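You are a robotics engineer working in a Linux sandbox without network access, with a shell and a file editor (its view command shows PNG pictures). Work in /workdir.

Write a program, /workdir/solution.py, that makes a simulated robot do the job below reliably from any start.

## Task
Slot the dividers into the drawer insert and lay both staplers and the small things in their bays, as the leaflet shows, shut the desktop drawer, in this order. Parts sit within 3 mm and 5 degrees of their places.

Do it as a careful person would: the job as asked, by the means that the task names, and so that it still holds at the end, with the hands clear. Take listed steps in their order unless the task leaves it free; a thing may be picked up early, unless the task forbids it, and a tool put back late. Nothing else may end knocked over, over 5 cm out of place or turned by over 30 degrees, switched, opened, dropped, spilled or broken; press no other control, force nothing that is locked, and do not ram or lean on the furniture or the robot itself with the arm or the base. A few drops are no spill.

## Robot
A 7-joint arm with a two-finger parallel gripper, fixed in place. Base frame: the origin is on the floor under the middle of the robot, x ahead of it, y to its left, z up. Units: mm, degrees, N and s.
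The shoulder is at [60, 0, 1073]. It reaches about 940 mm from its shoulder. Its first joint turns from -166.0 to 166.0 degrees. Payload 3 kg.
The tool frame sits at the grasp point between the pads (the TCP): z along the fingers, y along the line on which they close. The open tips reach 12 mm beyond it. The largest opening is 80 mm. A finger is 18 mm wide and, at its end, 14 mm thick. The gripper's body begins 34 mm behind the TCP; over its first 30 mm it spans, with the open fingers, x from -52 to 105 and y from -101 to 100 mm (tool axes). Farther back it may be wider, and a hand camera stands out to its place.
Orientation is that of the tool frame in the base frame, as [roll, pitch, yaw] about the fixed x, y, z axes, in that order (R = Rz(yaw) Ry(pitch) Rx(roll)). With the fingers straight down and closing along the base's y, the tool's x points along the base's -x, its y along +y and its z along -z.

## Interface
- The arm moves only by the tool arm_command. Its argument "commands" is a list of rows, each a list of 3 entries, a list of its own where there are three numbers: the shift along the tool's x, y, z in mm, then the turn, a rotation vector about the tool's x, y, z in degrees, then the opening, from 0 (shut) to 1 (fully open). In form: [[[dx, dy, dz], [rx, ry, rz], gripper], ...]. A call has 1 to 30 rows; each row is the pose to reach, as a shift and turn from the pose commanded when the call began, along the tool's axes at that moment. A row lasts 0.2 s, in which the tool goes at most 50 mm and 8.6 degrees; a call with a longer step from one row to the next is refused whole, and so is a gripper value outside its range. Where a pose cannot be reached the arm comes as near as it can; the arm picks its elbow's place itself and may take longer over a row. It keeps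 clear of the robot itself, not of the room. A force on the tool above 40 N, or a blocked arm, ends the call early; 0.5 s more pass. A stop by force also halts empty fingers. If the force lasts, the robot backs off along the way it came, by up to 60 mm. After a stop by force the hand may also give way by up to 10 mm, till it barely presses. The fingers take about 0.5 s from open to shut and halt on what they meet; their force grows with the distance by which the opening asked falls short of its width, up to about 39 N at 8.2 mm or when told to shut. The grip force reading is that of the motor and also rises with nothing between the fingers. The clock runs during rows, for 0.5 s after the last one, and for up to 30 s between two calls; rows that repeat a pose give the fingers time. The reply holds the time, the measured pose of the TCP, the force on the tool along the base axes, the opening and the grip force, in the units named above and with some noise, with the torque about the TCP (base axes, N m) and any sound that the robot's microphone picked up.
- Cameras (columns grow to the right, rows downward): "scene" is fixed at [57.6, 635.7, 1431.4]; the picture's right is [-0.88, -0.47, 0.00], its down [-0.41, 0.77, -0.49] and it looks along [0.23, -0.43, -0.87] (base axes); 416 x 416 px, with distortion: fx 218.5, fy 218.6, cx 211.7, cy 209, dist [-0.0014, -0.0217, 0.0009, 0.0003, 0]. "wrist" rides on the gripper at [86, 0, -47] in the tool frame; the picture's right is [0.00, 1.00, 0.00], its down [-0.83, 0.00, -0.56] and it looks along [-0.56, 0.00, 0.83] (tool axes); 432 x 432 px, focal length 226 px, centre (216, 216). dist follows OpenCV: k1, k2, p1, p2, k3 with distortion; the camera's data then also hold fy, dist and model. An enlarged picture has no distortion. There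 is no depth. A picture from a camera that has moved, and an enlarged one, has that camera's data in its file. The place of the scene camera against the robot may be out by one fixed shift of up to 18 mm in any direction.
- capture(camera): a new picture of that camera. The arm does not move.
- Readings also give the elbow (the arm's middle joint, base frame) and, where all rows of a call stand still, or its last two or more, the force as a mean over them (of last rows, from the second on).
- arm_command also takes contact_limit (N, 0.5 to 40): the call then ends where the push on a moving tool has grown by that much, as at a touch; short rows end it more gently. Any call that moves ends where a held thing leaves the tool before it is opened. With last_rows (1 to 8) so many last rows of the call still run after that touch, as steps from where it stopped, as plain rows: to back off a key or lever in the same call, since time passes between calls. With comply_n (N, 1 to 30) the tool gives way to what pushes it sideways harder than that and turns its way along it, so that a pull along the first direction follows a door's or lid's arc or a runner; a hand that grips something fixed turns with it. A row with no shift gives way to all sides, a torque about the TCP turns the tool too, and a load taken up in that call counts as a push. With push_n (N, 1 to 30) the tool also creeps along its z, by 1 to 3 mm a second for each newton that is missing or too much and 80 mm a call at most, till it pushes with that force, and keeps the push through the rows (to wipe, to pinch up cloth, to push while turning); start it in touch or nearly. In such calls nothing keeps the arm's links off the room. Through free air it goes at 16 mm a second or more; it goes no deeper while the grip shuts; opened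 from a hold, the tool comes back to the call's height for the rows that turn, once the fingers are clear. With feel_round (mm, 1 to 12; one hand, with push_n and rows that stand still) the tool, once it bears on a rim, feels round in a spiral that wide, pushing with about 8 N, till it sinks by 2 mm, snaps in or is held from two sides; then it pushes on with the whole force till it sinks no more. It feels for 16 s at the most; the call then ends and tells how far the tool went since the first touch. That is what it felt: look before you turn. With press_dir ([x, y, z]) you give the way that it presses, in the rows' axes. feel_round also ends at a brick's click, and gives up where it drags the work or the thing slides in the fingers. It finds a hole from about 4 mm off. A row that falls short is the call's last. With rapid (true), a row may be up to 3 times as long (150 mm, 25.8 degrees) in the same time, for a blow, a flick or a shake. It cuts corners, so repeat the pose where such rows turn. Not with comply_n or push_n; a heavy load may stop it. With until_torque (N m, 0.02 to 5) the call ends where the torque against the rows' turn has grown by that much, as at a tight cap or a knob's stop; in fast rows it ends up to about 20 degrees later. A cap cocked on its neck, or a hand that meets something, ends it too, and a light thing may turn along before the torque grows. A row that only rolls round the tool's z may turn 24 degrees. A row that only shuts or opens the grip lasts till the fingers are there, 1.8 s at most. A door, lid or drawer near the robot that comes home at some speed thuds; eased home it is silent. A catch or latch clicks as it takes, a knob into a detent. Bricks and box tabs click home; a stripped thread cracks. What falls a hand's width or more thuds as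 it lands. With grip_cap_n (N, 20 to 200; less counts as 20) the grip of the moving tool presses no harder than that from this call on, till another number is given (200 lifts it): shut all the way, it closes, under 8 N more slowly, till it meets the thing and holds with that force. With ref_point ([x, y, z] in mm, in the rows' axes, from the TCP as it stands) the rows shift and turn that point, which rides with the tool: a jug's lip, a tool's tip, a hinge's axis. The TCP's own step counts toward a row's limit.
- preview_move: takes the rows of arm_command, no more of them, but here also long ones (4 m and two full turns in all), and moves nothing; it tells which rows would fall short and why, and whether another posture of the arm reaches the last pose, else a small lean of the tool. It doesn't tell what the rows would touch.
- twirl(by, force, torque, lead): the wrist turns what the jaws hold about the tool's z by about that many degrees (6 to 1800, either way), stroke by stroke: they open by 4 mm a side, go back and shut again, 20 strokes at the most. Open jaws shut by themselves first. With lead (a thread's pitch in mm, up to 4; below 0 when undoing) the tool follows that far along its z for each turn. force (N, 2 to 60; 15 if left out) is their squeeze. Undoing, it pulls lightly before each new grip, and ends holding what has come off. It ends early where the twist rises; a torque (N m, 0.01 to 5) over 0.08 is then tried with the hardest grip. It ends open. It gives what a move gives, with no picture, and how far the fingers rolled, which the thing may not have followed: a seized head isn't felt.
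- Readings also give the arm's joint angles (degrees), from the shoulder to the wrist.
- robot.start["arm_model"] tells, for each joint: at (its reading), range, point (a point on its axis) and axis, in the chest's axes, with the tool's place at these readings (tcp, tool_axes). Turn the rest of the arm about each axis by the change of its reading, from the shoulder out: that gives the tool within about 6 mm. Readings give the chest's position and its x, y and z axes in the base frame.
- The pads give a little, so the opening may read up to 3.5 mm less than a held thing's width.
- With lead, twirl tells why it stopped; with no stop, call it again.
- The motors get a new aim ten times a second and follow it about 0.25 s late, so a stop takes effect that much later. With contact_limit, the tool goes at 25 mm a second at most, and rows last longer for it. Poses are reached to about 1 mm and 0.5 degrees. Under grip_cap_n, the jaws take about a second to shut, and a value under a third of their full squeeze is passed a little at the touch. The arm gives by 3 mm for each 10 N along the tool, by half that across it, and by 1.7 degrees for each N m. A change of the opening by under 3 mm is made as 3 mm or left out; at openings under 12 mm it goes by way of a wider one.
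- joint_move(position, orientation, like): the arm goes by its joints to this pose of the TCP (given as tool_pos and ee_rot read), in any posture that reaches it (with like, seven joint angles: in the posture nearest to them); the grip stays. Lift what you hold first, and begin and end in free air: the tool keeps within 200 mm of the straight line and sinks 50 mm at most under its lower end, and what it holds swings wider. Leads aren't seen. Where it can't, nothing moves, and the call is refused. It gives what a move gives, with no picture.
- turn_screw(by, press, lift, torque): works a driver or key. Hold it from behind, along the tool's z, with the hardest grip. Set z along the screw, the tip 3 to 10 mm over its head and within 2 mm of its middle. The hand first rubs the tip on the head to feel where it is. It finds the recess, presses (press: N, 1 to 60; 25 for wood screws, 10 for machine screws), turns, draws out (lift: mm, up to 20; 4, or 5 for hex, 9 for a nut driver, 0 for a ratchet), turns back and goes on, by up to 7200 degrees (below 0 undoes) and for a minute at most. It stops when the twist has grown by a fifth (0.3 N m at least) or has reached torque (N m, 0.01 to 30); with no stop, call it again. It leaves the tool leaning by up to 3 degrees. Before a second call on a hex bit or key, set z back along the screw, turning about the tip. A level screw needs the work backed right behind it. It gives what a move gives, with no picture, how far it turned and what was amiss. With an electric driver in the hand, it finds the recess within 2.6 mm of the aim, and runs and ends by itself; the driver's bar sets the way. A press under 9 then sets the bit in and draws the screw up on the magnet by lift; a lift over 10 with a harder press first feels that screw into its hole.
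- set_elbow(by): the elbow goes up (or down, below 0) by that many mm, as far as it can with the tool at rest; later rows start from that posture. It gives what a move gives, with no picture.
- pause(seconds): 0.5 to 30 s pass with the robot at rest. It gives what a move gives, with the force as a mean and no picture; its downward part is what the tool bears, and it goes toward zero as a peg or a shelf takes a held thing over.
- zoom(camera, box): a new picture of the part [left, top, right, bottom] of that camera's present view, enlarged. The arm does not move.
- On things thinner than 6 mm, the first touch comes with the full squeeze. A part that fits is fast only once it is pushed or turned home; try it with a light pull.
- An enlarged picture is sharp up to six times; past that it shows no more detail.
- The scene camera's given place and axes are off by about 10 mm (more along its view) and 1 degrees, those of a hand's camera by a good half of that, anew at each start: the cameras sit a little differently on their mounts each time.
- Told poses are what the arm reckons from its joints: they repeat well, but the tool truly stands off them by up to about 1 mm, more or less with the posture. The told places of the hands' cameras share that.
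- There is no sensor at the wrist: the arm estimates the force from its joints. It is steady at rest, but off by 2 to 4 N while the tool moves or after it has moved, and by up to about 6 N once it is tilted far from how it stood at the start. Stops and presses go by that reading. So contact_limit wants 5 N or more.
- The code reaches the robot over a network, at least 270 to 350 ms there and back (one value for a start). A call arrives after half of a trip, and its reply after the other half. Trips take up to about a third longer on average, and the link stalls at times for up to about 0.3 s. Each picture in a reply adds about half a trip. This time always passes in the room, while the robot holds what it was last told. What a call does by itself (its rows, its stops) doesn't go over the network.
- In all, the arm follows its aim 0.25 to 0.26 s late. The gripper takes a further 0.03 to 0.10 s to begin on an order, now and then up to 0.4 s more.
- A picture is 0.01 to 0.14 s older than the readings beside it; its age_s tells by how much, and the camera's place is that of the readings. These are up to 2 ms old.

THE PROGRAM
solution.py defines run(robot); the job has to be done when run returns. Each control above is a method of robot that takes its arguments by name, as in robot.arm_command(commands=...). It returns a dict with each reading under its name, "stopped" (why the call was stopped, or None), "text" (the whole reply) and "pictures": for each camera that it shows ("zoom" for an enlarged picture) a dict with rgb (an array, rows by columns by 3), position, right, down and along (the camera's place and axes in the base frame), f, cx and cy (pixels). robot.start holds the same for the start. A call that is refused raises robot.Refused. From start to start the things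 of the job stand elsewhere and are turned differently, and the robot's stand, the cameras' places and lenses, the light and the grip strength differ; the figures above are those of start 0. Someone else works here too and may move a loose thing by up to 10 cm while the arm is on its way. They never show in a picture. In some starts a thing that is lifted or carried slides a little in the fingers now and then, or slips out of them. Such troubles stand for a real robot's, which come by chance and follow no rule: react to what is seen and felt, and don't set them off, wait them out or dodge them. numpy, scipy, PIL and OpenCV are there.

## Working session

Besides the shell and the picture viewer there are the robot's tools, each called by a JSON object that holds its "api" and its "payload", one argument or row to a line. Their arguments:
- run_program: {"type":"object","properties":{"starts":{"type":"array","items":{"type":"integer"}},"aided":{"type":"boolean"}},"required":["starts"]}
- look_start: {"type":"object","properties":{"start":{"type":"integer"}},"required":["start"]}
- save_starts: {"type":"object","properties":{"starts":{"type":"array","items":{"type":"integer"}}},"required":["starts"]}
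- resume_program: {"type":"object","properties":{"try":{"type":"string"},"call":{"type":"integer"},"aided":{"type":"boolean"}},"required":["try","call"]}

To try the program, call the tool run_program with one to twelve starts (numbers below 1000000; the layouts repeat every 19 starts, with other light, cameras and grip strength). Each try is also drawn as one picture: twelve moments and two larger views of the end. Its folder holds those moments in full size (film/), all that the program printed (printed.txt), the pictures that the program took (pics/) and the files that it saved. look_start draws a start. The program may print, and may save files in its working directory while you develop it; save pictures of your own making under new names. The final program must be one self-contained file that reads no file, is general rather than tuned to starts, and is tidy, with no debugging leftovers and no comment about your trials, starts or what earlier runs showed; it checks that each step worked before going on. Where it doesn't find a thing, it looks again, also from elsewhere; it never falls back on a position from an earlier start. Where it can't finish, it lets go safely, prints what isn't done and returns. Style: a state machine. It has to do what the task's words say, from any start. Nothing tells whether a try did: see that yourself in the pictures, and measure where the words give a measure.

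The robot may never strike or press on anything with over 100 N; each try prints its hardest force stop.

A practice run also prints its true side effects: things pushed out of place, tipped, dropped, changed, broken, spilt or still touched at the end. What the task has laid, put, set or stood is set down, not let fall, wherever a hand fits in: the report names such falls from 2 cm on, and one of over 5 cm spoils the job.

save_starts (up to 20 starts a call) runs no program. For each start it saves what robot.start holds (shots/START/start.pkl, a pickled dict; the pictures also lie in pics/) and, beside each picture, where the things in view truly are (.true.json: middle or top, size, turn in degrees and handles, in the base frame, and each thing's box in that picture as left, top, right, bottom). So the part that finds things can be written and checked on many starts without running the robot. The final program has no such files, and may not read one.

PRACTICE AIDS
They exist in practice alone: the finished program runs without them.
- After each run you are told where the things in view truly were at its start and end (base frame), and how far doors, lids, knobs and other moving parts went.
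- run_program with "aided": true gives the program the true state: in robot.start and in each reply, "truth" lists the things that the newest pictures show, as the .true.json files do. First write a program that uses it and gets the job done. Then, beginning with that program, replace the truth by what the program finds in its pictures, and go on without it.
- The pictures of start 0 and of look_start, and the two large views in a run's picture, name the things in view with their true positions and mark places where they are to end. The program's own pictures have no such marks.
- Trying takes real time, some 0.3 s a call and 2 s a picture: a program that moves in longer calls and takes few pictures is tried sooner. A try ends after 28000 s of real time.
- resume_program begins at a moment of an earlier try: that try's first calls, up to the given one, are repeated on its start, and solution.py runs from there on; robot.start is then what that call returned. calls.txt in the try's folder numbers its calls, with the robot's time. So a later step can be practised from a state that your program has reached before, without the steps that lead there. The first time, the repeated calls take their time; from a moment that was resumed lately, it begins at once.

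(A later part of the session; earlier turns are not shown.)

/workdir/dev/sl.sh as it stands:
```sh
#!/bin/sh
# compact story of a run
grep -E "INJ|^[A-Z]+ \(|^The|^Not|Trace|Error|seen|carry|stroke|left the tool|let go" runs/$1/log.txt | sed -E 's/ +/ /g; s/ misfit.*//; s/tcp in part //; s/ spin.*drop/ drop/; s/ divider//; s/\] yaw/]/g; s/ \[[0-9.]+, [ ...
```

```bash
cd /workdir && dev/sl.sh 023_start28 | uniq | head -34; grep -m12 "   insert" runs/023_start28/log.txt | cut -c1-100
```

```text
 seen [-182.8 60.1 748.3] -0.0 tilt 107.3 | TRUE [-183. 60.1 748. ] 177.8 tilt 107
 stroke True [-187.3 60.1 764.9] 180.0 tilt 158.0 -> [-187.3 -19.9 764.9] 180.0 tilt 158.0 5
 seen [-183.1 -20.4 747.8] 0.5 tilt 105.0 | TRUE [-183.3 -20.5 748. ] 177.8 tilt 105
 stroke True [-190.5 -93.6 769. ] 150.5 tilt 137.8 -> [-190.1 -141.6 769. ] 150.5 tilt 137.8 3
 seen [-184.9 -67.1 747.7] 1.6 tilt 104.1 | TRUE [-184.9 -67.2 748. ] 177.8 tilt 104
 carry final False [ -7.9 -79.4 -0. ] depth 6.0 open 51.8 w 36.0 lean 11 -> 10 drop 4
TAKE (second plain): something was in the way
 seen [-184.7 -67.1 748.2] 1.7 tilt 104.3 | TRUE [-184.9 -67.2 748. ] 177.8 tilt 104
 carry final False [ -7.9 -79.4 -0. ] depth 6.0 open 51.8 w 36.0 lean 10 -> 10 drop 4
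 let go at [ -5.3 93.1 850.1]
 seen [ -0.8 101.2 844.4] -88.8 tilt 94.6 | TRUE [ -1.1 101.2 846. ] 90.8 tilt 90
 carry final True [-0. 1.4 17. ] depth 13.0 open 35.9 w 4.0 lean 44 -> 15 drop 0
SLOT (second plain): something was in the way
 seen [ 5.4 138.9 861.7] -89.4 tilt 1.2 | TRUE [ -6.7 139.4 862. ] -90.2 tilt 0
 carry final True [ 0. -5.1 10. ] depth 20.0 open 20.0 w 4.0 lean 4 -> 5 drop 0
SLOT (second plain): something was in the way
 seen [-16.6 139.6 861.2] 90.0 tilt 0.1 | TRUE [-16.6 139.4 862. ] -90.2 tilt 0
 carry final True [ 0. -5.1 10. ] depth 20.0 open 20.0 w 4.0 lean 5 -> 5 drop 0
SLOT (second plain): something was in the way
 seen [ -4.8 139.2 861.4] 90.2 tilt 0.1 | TRUE [ -5.3 139.4 862. ] -90.2 tilt 0
 carry final True [-0. -5.1 10. ] depth 20.0 open 20.0 w 4.0 lean 5 -> 5 drop 0
SLOT (second plain): something was in the way
 seen [ -4.1 139.4 861. ] 89.9 tilt 0.1 | TRUE [ -3.8 139.4 862. ] -90.2 tilt 0
 carry final True [ 0. -5.1 10. ] depth 20.0 open 20.0 w 4.0 lean 5 -> 5 drop 0
SLOT (second plain): something was in the way
 seen [ -5.3 139.1 861.9] 90.0 tilt 0.0 | TRUE [ -5.3 139.4 862. ] -90.2 tilt 0
 carry final True [ 0. -5.1 10. ] depth 20.0 open 20.0 w 4.0 lean 5 -> 5 drop 0
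SLOT (second plain): something was in the way
 seen [ -6. 139.4 862. ] 90.3 tilt 0.0 | TRUE [ -6. 140.1 862. ] 89.8 tilt 0
The second plain does not get into its place.
 carry final True [ 0. -5.9 9.9] depth 20.0 open 20.0 w 4.0 lean 5 -> 5 drop 0.0
 seen [-211.4 29.9 766.3] -2.1 tilt 0.0 | TRUE [-210.7 29.8 766. ] -2.2 tilt 0
 carry final True [ 0. -5.1 10. ] depth 20.0 open 20.0 w 4.0 lean 5 -> 5 drop 0
SLOT (notched): something was in the way
   insert [ 0.5 -1.9  0. ] yaw 0.0 tilt 0.0 | not in view
   insert [ 0.5 -1.9  0. ] yaw 0.0 tilt 0.0 | TRUE [  0.6  -1.3 776. ] yaw -0.2 tilt 0 [759.0, 793.0
   insert [5.7 6.7 0. ] yaw 0.9 tilt 0.0 | TRUE [  6.3  14.2 776. ] yaw 0.8 tilt 0 [759.0, 793.0]
   insert [6.  6.6 0. ] yaw 0.8 tilt 0.0 | TRUE [  6.3  14.2 776. ] yaw 0.8 tilt 0 [759.0, 793.0]
   insert [5.9 6.7 0. ] yaw 0.8 tilt 0.0 | TRUE [  6.3  14.2 776. ] yaw 0.8 tilt 0 [759.0, 793.0]
   insert [5.9 6.6 0. ] yaw 0.8 tilt 0.0 | TRUE [  6.3  14.2 776. ] yaw 0.8 tilt 0 [759.0, 793.0]
   insert [5.8 6.7 0. ] yaw 0.8 tilt 0.0 | TRUE [  6.3  14.2 776. ] yaw 0.8 tilt 0 [759.0, 793.0]
   insert [5.7 6.5 0. ] yaw 0.8 tilt 0.0 | TRUE [  6.3  14.2 776. ] yaw 0.8 tilt 0 [759.0, 793.0]
   insert [5.8 6.3 0. ] yaw 0.8 tilt 0.0 | TRUE [  6.3  14.2 776. ] yaw 0.8 tilt 0 [759.0, 793.0]
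   insert [5.9 6.8 0. ] yaw 0.8 tilt 0.0 | TRUE [  6.3  14.2 776. ] yaw 0.8 tilt 0 [759.0, 793.0]
   insert [6.1 6.4 0. ] yaw 0.8 tilt 0.0 | TRUE [  6.3  14.2 776. ] yaw 0.8 tilt 0 [759.0, 793.0]
   insert [5.9 6.5 0. ] yaw 0.8 tilt 0.0 | TRUE [  6.3  14.2 776. ] yaw 0.8 tilt 0 [759.0, 793.0]
```

```bash
cd /workdir && grep "^\[" runs/023_start28/log.txt | sed -n 10,19p; cat dev/cl.py; python3 dev/cl.py 023_start28 52-82
```

```text
[54 t370 cpu21] FIND second plain divider
[66 t394 cpu21] PLAN second plain divider
[66 t394 cpu31] TAKE second plain divider
[71 t420 cpu31] RECOVER second plain divider
[72 t422 cpu31] CHECK second plain divider
[77 t432 cpu31] FIND second plain divider
[89 t455 cpu32] PLAN second plain divider
[89 t455 cpu42] TAKE second plain divider
[95 t480 cpu42] LAY second plain divider
[101 t494 cpu42] CHECK second plain divider
exec(open('/workdir/dev/t.py').read())
r=sys.argv[1]; C=calls(r); np.set_printoptions(precision=1)
for rng in sys.argv[2:]:
  a,b=map(int,rng.split('-')); lens,d=state_at(r,a); print()
  for n in range(a,min(b+1,len(C))):
    name,kw,rep=C[n]
    if name!='arm_command': print(n,name); continue
    E=inv(d.insert)@shift(*rep['tool_pos'])@turn('xyz',*rep['ee_rot'])
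    print(n,f"t{rep['clock']:.1f}",len(kw['commands']),'rows',np.round(kw['commands'][-1][0],1),'cl',kw.get('contact_limit'),'p',E[:3,3],'h %.1f'%bearing(-E[:3,0]),'lean',lean_of(E)[:2],'F',d.insert[:3,:3].T@rep['force'],'w',rep['width'],(rep['stopped'] or '')[:45])

52 t370.2 16 rows [ 174.8 -316.8  -30. ] cl None p [  0.7  25.3 932.6] h 89.9 lean [-14.9  -0.1] F [-0.6  0.7  0.4] w 79.6 
53 zoom
54 zoom
55 t375.2 14 rows [ 48.8 299.  -28.7] cl None p [-298.7  -14.1  973.2] h 55.5 lean [-0.3 -0.1] F [-0.5  0.1  0.2] w 79.6 
56 zoom
57 t379.1 12 rows [-33.5 -52.3   0.1] cl None p [-236.2  -16.3  972.5] h 120.5 lean [0.1 0.1] F [0.6 0.1 0.6] w 79.6 
58 zoom
59 t382.9 12 rows [-33.5 -52.3  -0.1] cl None p [-208.5   39.2  973.3] h -174.5 lean [-0.   0.2] F [-0.8  1.1 -0.3] w 79.6 
60 zoom
61 t386.1 8 rows [ 52.6 109.3  57.3] cl None p [-145.6  -64.   915.5] h -176.6 lean [0.2 0. ] F [-0.3  2.2 -0.8] w 79.6 
62 zoom
63 t390.0 12 rows [-21.7  34.1  -0. ] cl None p [-165.4  -99.6  916. ] h 118.5 lean [0.1 0.2] F [-0.1  0.2  0.2] w 79.6 
64 zoom
65 t393.9 12 rows [-21.7  34.    0.1] cl None p [-205.6  -96.5  915. ] h 53.5 lean [ 0.2 -0.2] F [ 0.4 -0.1 -0.9] w 79.6 
66 zoom
67 t408.5 16 rows [ 14.9 -25.6  15.2] cl None p [-193.8 -123.2  900. ] h 168.2 lean [ 5.4 -0.6] F [ 0.9 -0.1  0.2] w 51.7 
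68 t412.4 15 rows [15.3 22.5 11.1] cl None p [-183.8 -147.9  887.3] h -90.8 lean [10.6 -0.9] F [-0.  -0.6  0.2] w 51.7 
69 t414.2 5 rows [-9.2 -0.5 49.3] cl None p [-183.7 -148.   836.6] h -90.9 lean [10.6 -0.9] F [ 0.9  0.2 -0.1] w 51.7 
70 t417.6 13 rows [-11.8  -0.7  63.7] cl 8.0 p [-183.6 -147.8  772. ] h -90.9 lean [10.5 -0.9] F [1.5 0.2 0.1] w 51.7 
71 t420.0 5 rows [-0. -0. 18.] cl 8.0 p [-183.3 -144.   754.2] h -90.9 lean [10.5 -0.8] F [ 0.8 -0.8  0.6] w 51.7 stopped in row 5: the force on the tool chang
72 t422.3 7 rows [  0.  -0. -30.] cl None p [-183.8 -149.6  783.4] h -90.9 lean [10.6 -0.9] F [-0.2  0.9 -0.1] w 51.7 
73 t424.3 6 rows [  19.2    1.1 -103.1] cl None p [-183.2 -149.9  888.5] h -90.9 lean [10.6 -0.8] F [ 1.4  0.3 -0.9] w 79.6 
74 t428.2 15 rows [106.6 102.7  -4. ] cl None p [-79.3 -47.5 912.6] h 170.3 lean [-3.6 -0.5] F [ 0.4  0.1 -0.2] w 79.6 
75 t431.9 14 rows [ 69.4 -94.  -24.2] cl None p [  4.7  35.1 933.1] h 91.1 lean [-15.   -0.1] F [-0.2  0.5  0.1] w 79.6 
76 zoom
77 zoom
78 t436.7 14 rows [ 52.4 304.4 -26.8] cl None p [-299.4  -12.9  972.3] h 55.6 lean [-0.2 -0.1] F [ 0.9  0.9 -0.3] w 79.6 
79 zoom
80 t440.5 12 rows [-33.3 -52.7  -0.2] cl None p [-236.4  -15.8  972.8] h 120.5 lean [0.  0.1] F [-0.8 -0.2  0. ] w 79.6 
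81 zoom
82 t444.4 12 rows [-33.4 -52.3  -0. ] cl None p [-208.4   39.4  972.3] h -174.6 lean [ 0.  -0.3] F [-0.2 -0.2 -0.3] w 79.6 
```

```bash
cd /workdir && wc -l src/*.py && ls && ls dev && ls tries 2>/dev/null | tail -30
```

```text
  135 src/10_geometry.py
  160 src/20_model.py
  517 src/30_vision.py
  171 src/40_arm.py
  273 src/45_looking.py
  251 src/50_planning.py
  315 src/60_job.py
 1822 total
__pycache__
dev
pics
runs
shots
solution.py
src
start0
tmp
ba.py
base.py
base2.py
cl.py
divonly.py
drop.py
ds.py
ed.py
ev.py
exp1.py
exp_full.py
exp_head.py
exp_head2.py
jl.py
job.py
ld.py
lg.sh
mk.sh
mont.py
rec.py
res.py
resume.py
sift_ba.py
sl.sh
slips.py
sv.py
t.py
xsec.py
```

```bash
cd /workdir && cat src/10_geometry.py src/20_model.py
```

```text
import itertools
import math
from dataclasses import dataclass, field, replace
from enum import Enum, auto

import cv2
import numpy as np
from scipy.spatial import ConvexHull
from scipy.spatial.transform import Rotation

# ---------------------------------------------------------------------------------------
# Geometry. A pose is a 4x4 matrix; a box is the 4x4 matrix that maps the cube [-1, 1]^3
# onto it. Lengths are in mm, angles in degrees.
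# ---------------------------------------------------------------------------------------

inv = np.linalg.inv
norm = np.linalg.norm
UP = np.array([0.0, 0.0, 1.0])
CUBE = np.array(list(itertools.product((-1.0, 1.0), repeat=3)))
NO_BOXES = np.zeros((0, 4, 4))


def pose(rotation, position=(0.0, 0.0, 0.0)):
    out = np.zeros(np.broadcast_shapes(np.shape(rotation)[:-2], np.shape(position)[:-1]) + (4, 4))
    out[..., :3, :3], out[..., :3, 3], out[..., 3, 3] = rotation, position, 1.0
    return out


def rows(*columns):
    return np.stack(np.broadcast_arrays(*columns), axis=-1).astype(float)


def combinations(*choices):
    """One array for each argument; together they run through all combinations."""
    return [grid.ravel() for grid in np.meshgrid(*choices, indexing="ij")]


def shift(x=0.0, y=0.0, z=0.0):
    return pose(np.eye(3), rows(x, y, z))


def turn(axes, *angles):
    table = rows(*angles)
    rotation = Rotation.from_euler(axes, table.reshape(-1, len(axes)), degrees=True)
    return pose(rotation.as_matrix().reshape(table.shape[:-1] + (3, 3)))


def twist(values):
    """Poses from rows of shift and rotation vector."""
    values = np.array(values, float)
    return pose(Rotation.from_rotvec(values[..., 3:], degrees=True).as_matrix(), values[..., :3])


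def rotvec(frame):
    return Rotation.from_matrix(frame[..., :3, :3]).as_rotvec(degrees=True)


def apply(frame, points):
    moved = np.asarray(points, float) @ np.swapaxes(frame[..., :3, :3], -1, -2)
    return moved + (frame[..., None, :3, 3] if np.ndim(points) > 1 else frame[..., :3, 3])


def unit(vectors):
    return vectors / np.maximum(norm(vectors, axis=-1, keepdims=True), 1e-9)


def wrap(angle):
    return (angle + 180.0) % 360.0 - 180.0


def bearing(vector):
    return np.degrees(np.arctan2(vector[..., 1], vector[..., 0]))


def angle_between(a, b):
    return np.degrees(np.arccos(np.clip((unit(a) * unit(b)).sum(-1), -1.0, 1.0)))


def down(heading, pitch=0.0, roll=0.0):
    """Fingers down, camera looking towards heading; pitch swings the fingers that way."""
    return turn("ZXY", heading, roll, 180.0 - pitch)


def box(x0, x1, y0, y1, z0, z1):
    low, high = np.array([x0, y0, z0], float), np.array([x1, y1, z1], float)
    return pose(np.diag(abs(high - low) / 2), (low + high) / 2)


def block(x, y, z):
    return box(-x / 2, x / 2, -y / 2, y / 2, -z / 2, z / 2)


def bottoms(boxes):
    return boxes[..., 2, 3] - abs(boxes[..., 2, :3]).sum(-1)


def tops(boxes):
    return 2 * boxes[..., 2, 3] - bottoms(boxes)


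def gaps(movers, fixed, far=8.0):
    """Distance (a lower bound, at most far; below 0 inside) of each mover to the fixed boxes."""
    flat = movers.reshape(-1, 4, 4)
    out, low, radius = np.full(len(flat), far), bottoms(flat), norm(flat[:, :3, :3], axis=(1, 2))
    centres = flat[:, :3, 3].copy()
    for other in fixed:
        sides, half = unit(other[:3, :3].T), norm(other[:3, :3], axis=0)
        near = np.flatnonzero(low - tops(other) < out)
        outside = abs((centres[near] - other[:3, 3]) @ sides.T) - half
        keep = outside.max(1) - radius[near] < out[near]
        near = near[keep]
        rough = (outside[keep] - abs(sides @ flat[near, :3, :3]).sum(-1)).max(1)
        near, rough = near[rough < out[near]], rough[rough < out[near]]
        spans, apart = flat[near, :3, :3], centres[near] - other[:3, 3]
        own = unit(spans.transpose(0, 2, 1))
        crossed = np.cross(own[:, :, None], sides).reshape(-1, 9, 3) + 1e-6 * sides[0]
        axes = np.concatenate([own, unit(crossed)], axis=1)
        fine = (abs(axes @ apart[:, :, None])[..., 0] - abs(axes @ spans).sum(-1)
                - abs(axes @ other[:3, :3]).sum(-1)).max(1)
        out[near] = np.minimum(out[near], np.maximum(rough, fine))
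    return out.reshape(movers.shape[:-2])


def hidden(eye, points, boxes, slack=1.5):
    """Which points lie behind one of the boxes as seen from eye."""
    if not len(boxes):
        return np.zeros(len(points), bool)
    into = inv(boxes)
    start = apply(into, eye)[:, None]
    run = apply(into, points + slack * unit(eye - points)) - start + 1e-9
    first, second = (-1 - start) / run, (1 - start) / run
    enter, leave = np.minimum(first, second).max(-1), np.maximum(first, second).min(-1)
    return ((enter < leave) & (enter < 1) & (enter > 0)).any(0)


# ---------------------------------------------------------------------------------------
# The shapes of the hand, the furniture and the parts. Furniture frames have their origin on
# the floor, x to the right and y to the back.
# ---------------------------------------------------------------------------------------

TIP = 12.0
DESK_TOP, BASE_TOP, POST_TOP, FLOOR, RIM, UNIT_TOP = 740.0, 748.0, 760.0, 763.0, 793.0, 844.0
INNER_X, INNER_Y = 143.0, 93.0
SLOTS = (-72.0, -2.0, 70.0)
RACK_SLOTS = shift((-54, 18, 54, -18), (0, 0, 0, 1.4), BASE_TOP + 18)


def hand_boxes(opening):
    """Both pads, the rest of the fingers, then body, wrist and camera, in the tool frame."""
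    layers = ((9.0, 14.5, -6.5, TIP), (10.0, 17.5, -11.0, -6.5),
              (10.5, 21.0, -17.0, -11.0), (10.5, 26.5, -34.0, -17.0))
    fingers = [box(-wide, wide, side * opening / 2, side * (opening / 2 + thick), z0, z1)
               for wide, thick, z0, z1 in layers for side in (-1, 1)]
    return np.array(fingers + [
        box(-23, 23, -101, 101, -42, -34), box(-31, 31, -103, 103, -105, -42),
        box(-52, -28, -16, 16, -95, -34), box(-50, 50, -50, 50, -260, -105),
        box(70, 106, -24, 24, -80, -37)])


def walls(x, y, thick, z0, z1):
    return [b for s in (-1, 1) for b in (
        box(s * x, s * (x + thick), -y - thick, y + thick, z0, z1),
        box(-x, x, s * y, s * (y + thick), z0, z1))]


def loop(x0, x1, y0, y1, z):
    """Directed edges round a level rectangle that is lighter than what surrounds it."""
    corners = np.array([(x0, y0, z), (x1, y0, z), (x1, y1, z), (x0, y1, z)], float)
    return np.stack([corners, np.roll(corners, -1, 0)], axis=1)


DESK_BOXES = np.array([box(-900, 900, -400, 600, 600, DESK_TOP)])
WALL_BOXES = np.array([box(-700, -570, -1500, 700, DESK_TOP, 2000)])
LEAFLET_BOXES = np.array([box(-300, 600, 380, 520, DESK_TOP, 1150)])
RACK_BOXES = np.array([box(-75, 75, -100, 100, DESK_TOP, BASE_TOP)] + [
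    box(x - 7.3, x + 7.3, s * 42, s * 58, BASE_TOP, POST_TOP)
    for x in RACK_SLOTS[:, 0, 3] for s in (-1, 1)])
UNIT_BOXES = np.array([box(-165, 165, 96, 320, DESK_TOP, UNIT_TOP)])
FRONT_BOXES = np.array([box(-162, 162, -121, -105, DESK_TOP, 841), box(-56, 56, -146, -121, 796, 808)])
RUNNER_BOXES = np.array([box(s * 148, s * 158, -105, 96, 760, 786) for s in (-1, 1)])
DRAWER_BOXES = np.array([*walls(148, 98, 5, DESK_TOP, 796), *FRONT_BOXES, *RUNNER_BOXES])
PALE_BOXES = np.array([*WALL_BOXES, *LEAFLET_BOXES, *RUNNER_BOXES, FRONT_BOXES[1],
                       *(box(s * 158, s * 166, 95, 321, DESK_TOP, UNIT_TOP) for s in (-1, 1)),
                       *(box(-166, 166, y, y + 7, UNIT_TOP - 8, UNIT_TOP) for y in (95, 314))])
INSERT_BOXES = np.array(
    walls(INNER_X, INNER_Y, 3, FLOOR, RIM) + [box(-146, 146, -96, 96, DESK_TOP, FLOOR)]
    + [box(x - 5.6, x + 5.6, s * 86, s * INNER_Y, FLOOR, RIM) for x in SLOTS for s in (-1, 1)]
    + [box(136, INNER_X, -5.6, 5.6, FLOOR, RIM)])


def solid(points):
    """Mesh of a convex body: for each edge its two ends and the normals to its left and right."""
    hull = ConvexHull(points)
    sides = {}
    for corners, normal in zip(hull.simplices, hull.equations[:, :3]):
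        a, b, c = points[corners]
        order = corners if np.cross(b - a, c - a) @ normal > 0 else corners[::-1]
        sides.update({(i, j): normal for i, j in zip(order, np.roll(order, -1))})
    return np.array([(points[i], points[j], normal, sides[j, i]) for (i, j), normal in sides.items()
                     if i < j and normal @ sides[j, i] < 0.99999])


def patch(corners):
    """Mesh of a flat patch of another colour; its corners run clockwise as seen from outside."""
    corners = np.array(corners, float)
    normal = unit(np.cross(corners[2] - corners[1], corners[1] - corners[0]))
    return np.array([(a, b, normal, np.zeros(3)) for a, b in zip(corners, np.roll(corners, -1, 0))])


def circle(radius, z, count):
    angles = np.arange(count) * 2 * math.pi / count
    return np.c_[radius * np.cos(angles), radius * np.sin(angles), np.full(count, z)]


def shell(sections, profile):
    """Points of a cover from cross-sections (y, half width, bottom, top) of one profile."""
    return np.array([(side * across * half, y, low + up * (high - low))
                     for y, half, low, high in sections for across, up in profile for side in (-1, 1)])


def prism(half, outline):
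    return np.array([(side * half, y, z) for y, z in outline for side in (-1, 1)], float)


@dataclass(eq=False)
class Part:
    """A thing to fit, with x across, y along and z up from its middle.

    place is its goal in the insert's frame, twins are the turns that leave it the same, and the
    y axis of each of its pinches is a line on which the fingers may close. notch is 1 or -1 for a
    notch in the top or bottom edge.
    """
    name: str
    step: int
    kind: str
    colour: str
    size: np.ndarray
    mesh: np.ndarray
    place: np.ndarray
    twins: np.ndarray
    pinches: tuple
    notch: int = 0
    pose: np.ndarray = None
    placed: bool = False
    rounds: int = 0
    put_off: int = 0
    failed_grips: list = field(default_factory=list)

    @property
    def box(self):
        return block(*self.size)


def make_parts():
    """The parts by the leaflet's steps, each with the place that the leaflet shows."""
    by_sides, by_ends, by_height = turn("z", 90), np.eye(4), turn("ZX", 90, 90)
    one_way, either_end = turn("z", [0]), turn("z", [0, 180])
    any_way = turn("xz", *combinations((0, 180), (0, 180)))
    all_round = turn("xz", *combinations((0, 180), range(0, 360, 30)))

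    def divider(name, step, length, place, twins, notch=0):
        size = np.array([4.0, length, 36.0])
        return Part(name, step, "divider", "cream", size, solid(CUBE * size / 2),
                    shift(z=FLOOR + 18) @ place, twins, (by_sides, by_height), notch)

    def thing(name, step, kind, size, mesh, place, pinches, twins=one_way):
        return Part(name, step, kind, name.split()[0], np.array(size, float), mesh,
                    shift(z=FLOOR + size[2] / 2) @ place, twins, pinches)

    cover = solid(shell(
        [(-76.5, 15, -4, 7), (-72.5, 15, -3, 13), (-33, 15.3, -0.3, 21), (18, 16, 3.5, 26.5),
         (58, 16.7, 7, 27.5), (67.7, 16.5, 9, 23.3), (72.5, 7.5, 10, 22)],
        [(1, 0), (1, 0.25), (0.9, 0.68), (0.6, 0.9), (0.2, 1)]))
    roll = np.concatenate([solid(np.vstack([circle(23.7, -9.7, 24), circle(23.7, 9.7, 24)])),
                           patch(circle(15, 9.7, 16)[::-1]), patch(circle(15, -9.7, 16))])
    wedge = solid(prism(13.3, [(-26, -16), (-26.5, 0.7), (24.7, 16.7), (26.3, -16)]))
    carton = np.concatenate([solid(CUBE * (18, 30.8, 10.7)), patch(
        [(-18, -30.8, 10.7), (-18, -8, 10.7), (18, -8, 10.7), (18, -30.8, 10.7)])])
    return [
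        divider("first plain divider", 2, 185, shift(SLOTS[0]), any_way),
        divider("second plain divider", 2, 185, shift(SLOTS[1]), any_way),
        divider("notched divider", 3, 185, shift(SLOTS[2]), either_end, 1),
        divider("short divider", 4, 142, shift(71.5) @ turn("z", -90), one_way, -1),
        thing("red stapler", 5, "stapler", (34, 152, 51), cover, shift(-108.5) @ turn("z", 180),
              (by_sides, by_height)),
        thing("blue stapler", 5, "stapler", (34, 152, 51), cover, shift(-37) @ turn("z", 180),
              (by_sides, by_height)),
        thing("orange tape roll", 6, "tape", (48, 48, 19), roll, shift(107.5, -47.5),
              (*turn("z", range(0, 180, 30)), by_height), all_round),
        thing("green staple remover", 6, "remover", (28, 54, 35), wedge, shift(34, 47.5),
              (by_sides, by_ends)),
        thing("yellow staple refill", 6, "refill", (36, 62, 22), carton, shift(34, -47.5),
              (by_sides, by_ends, by_height))]
```

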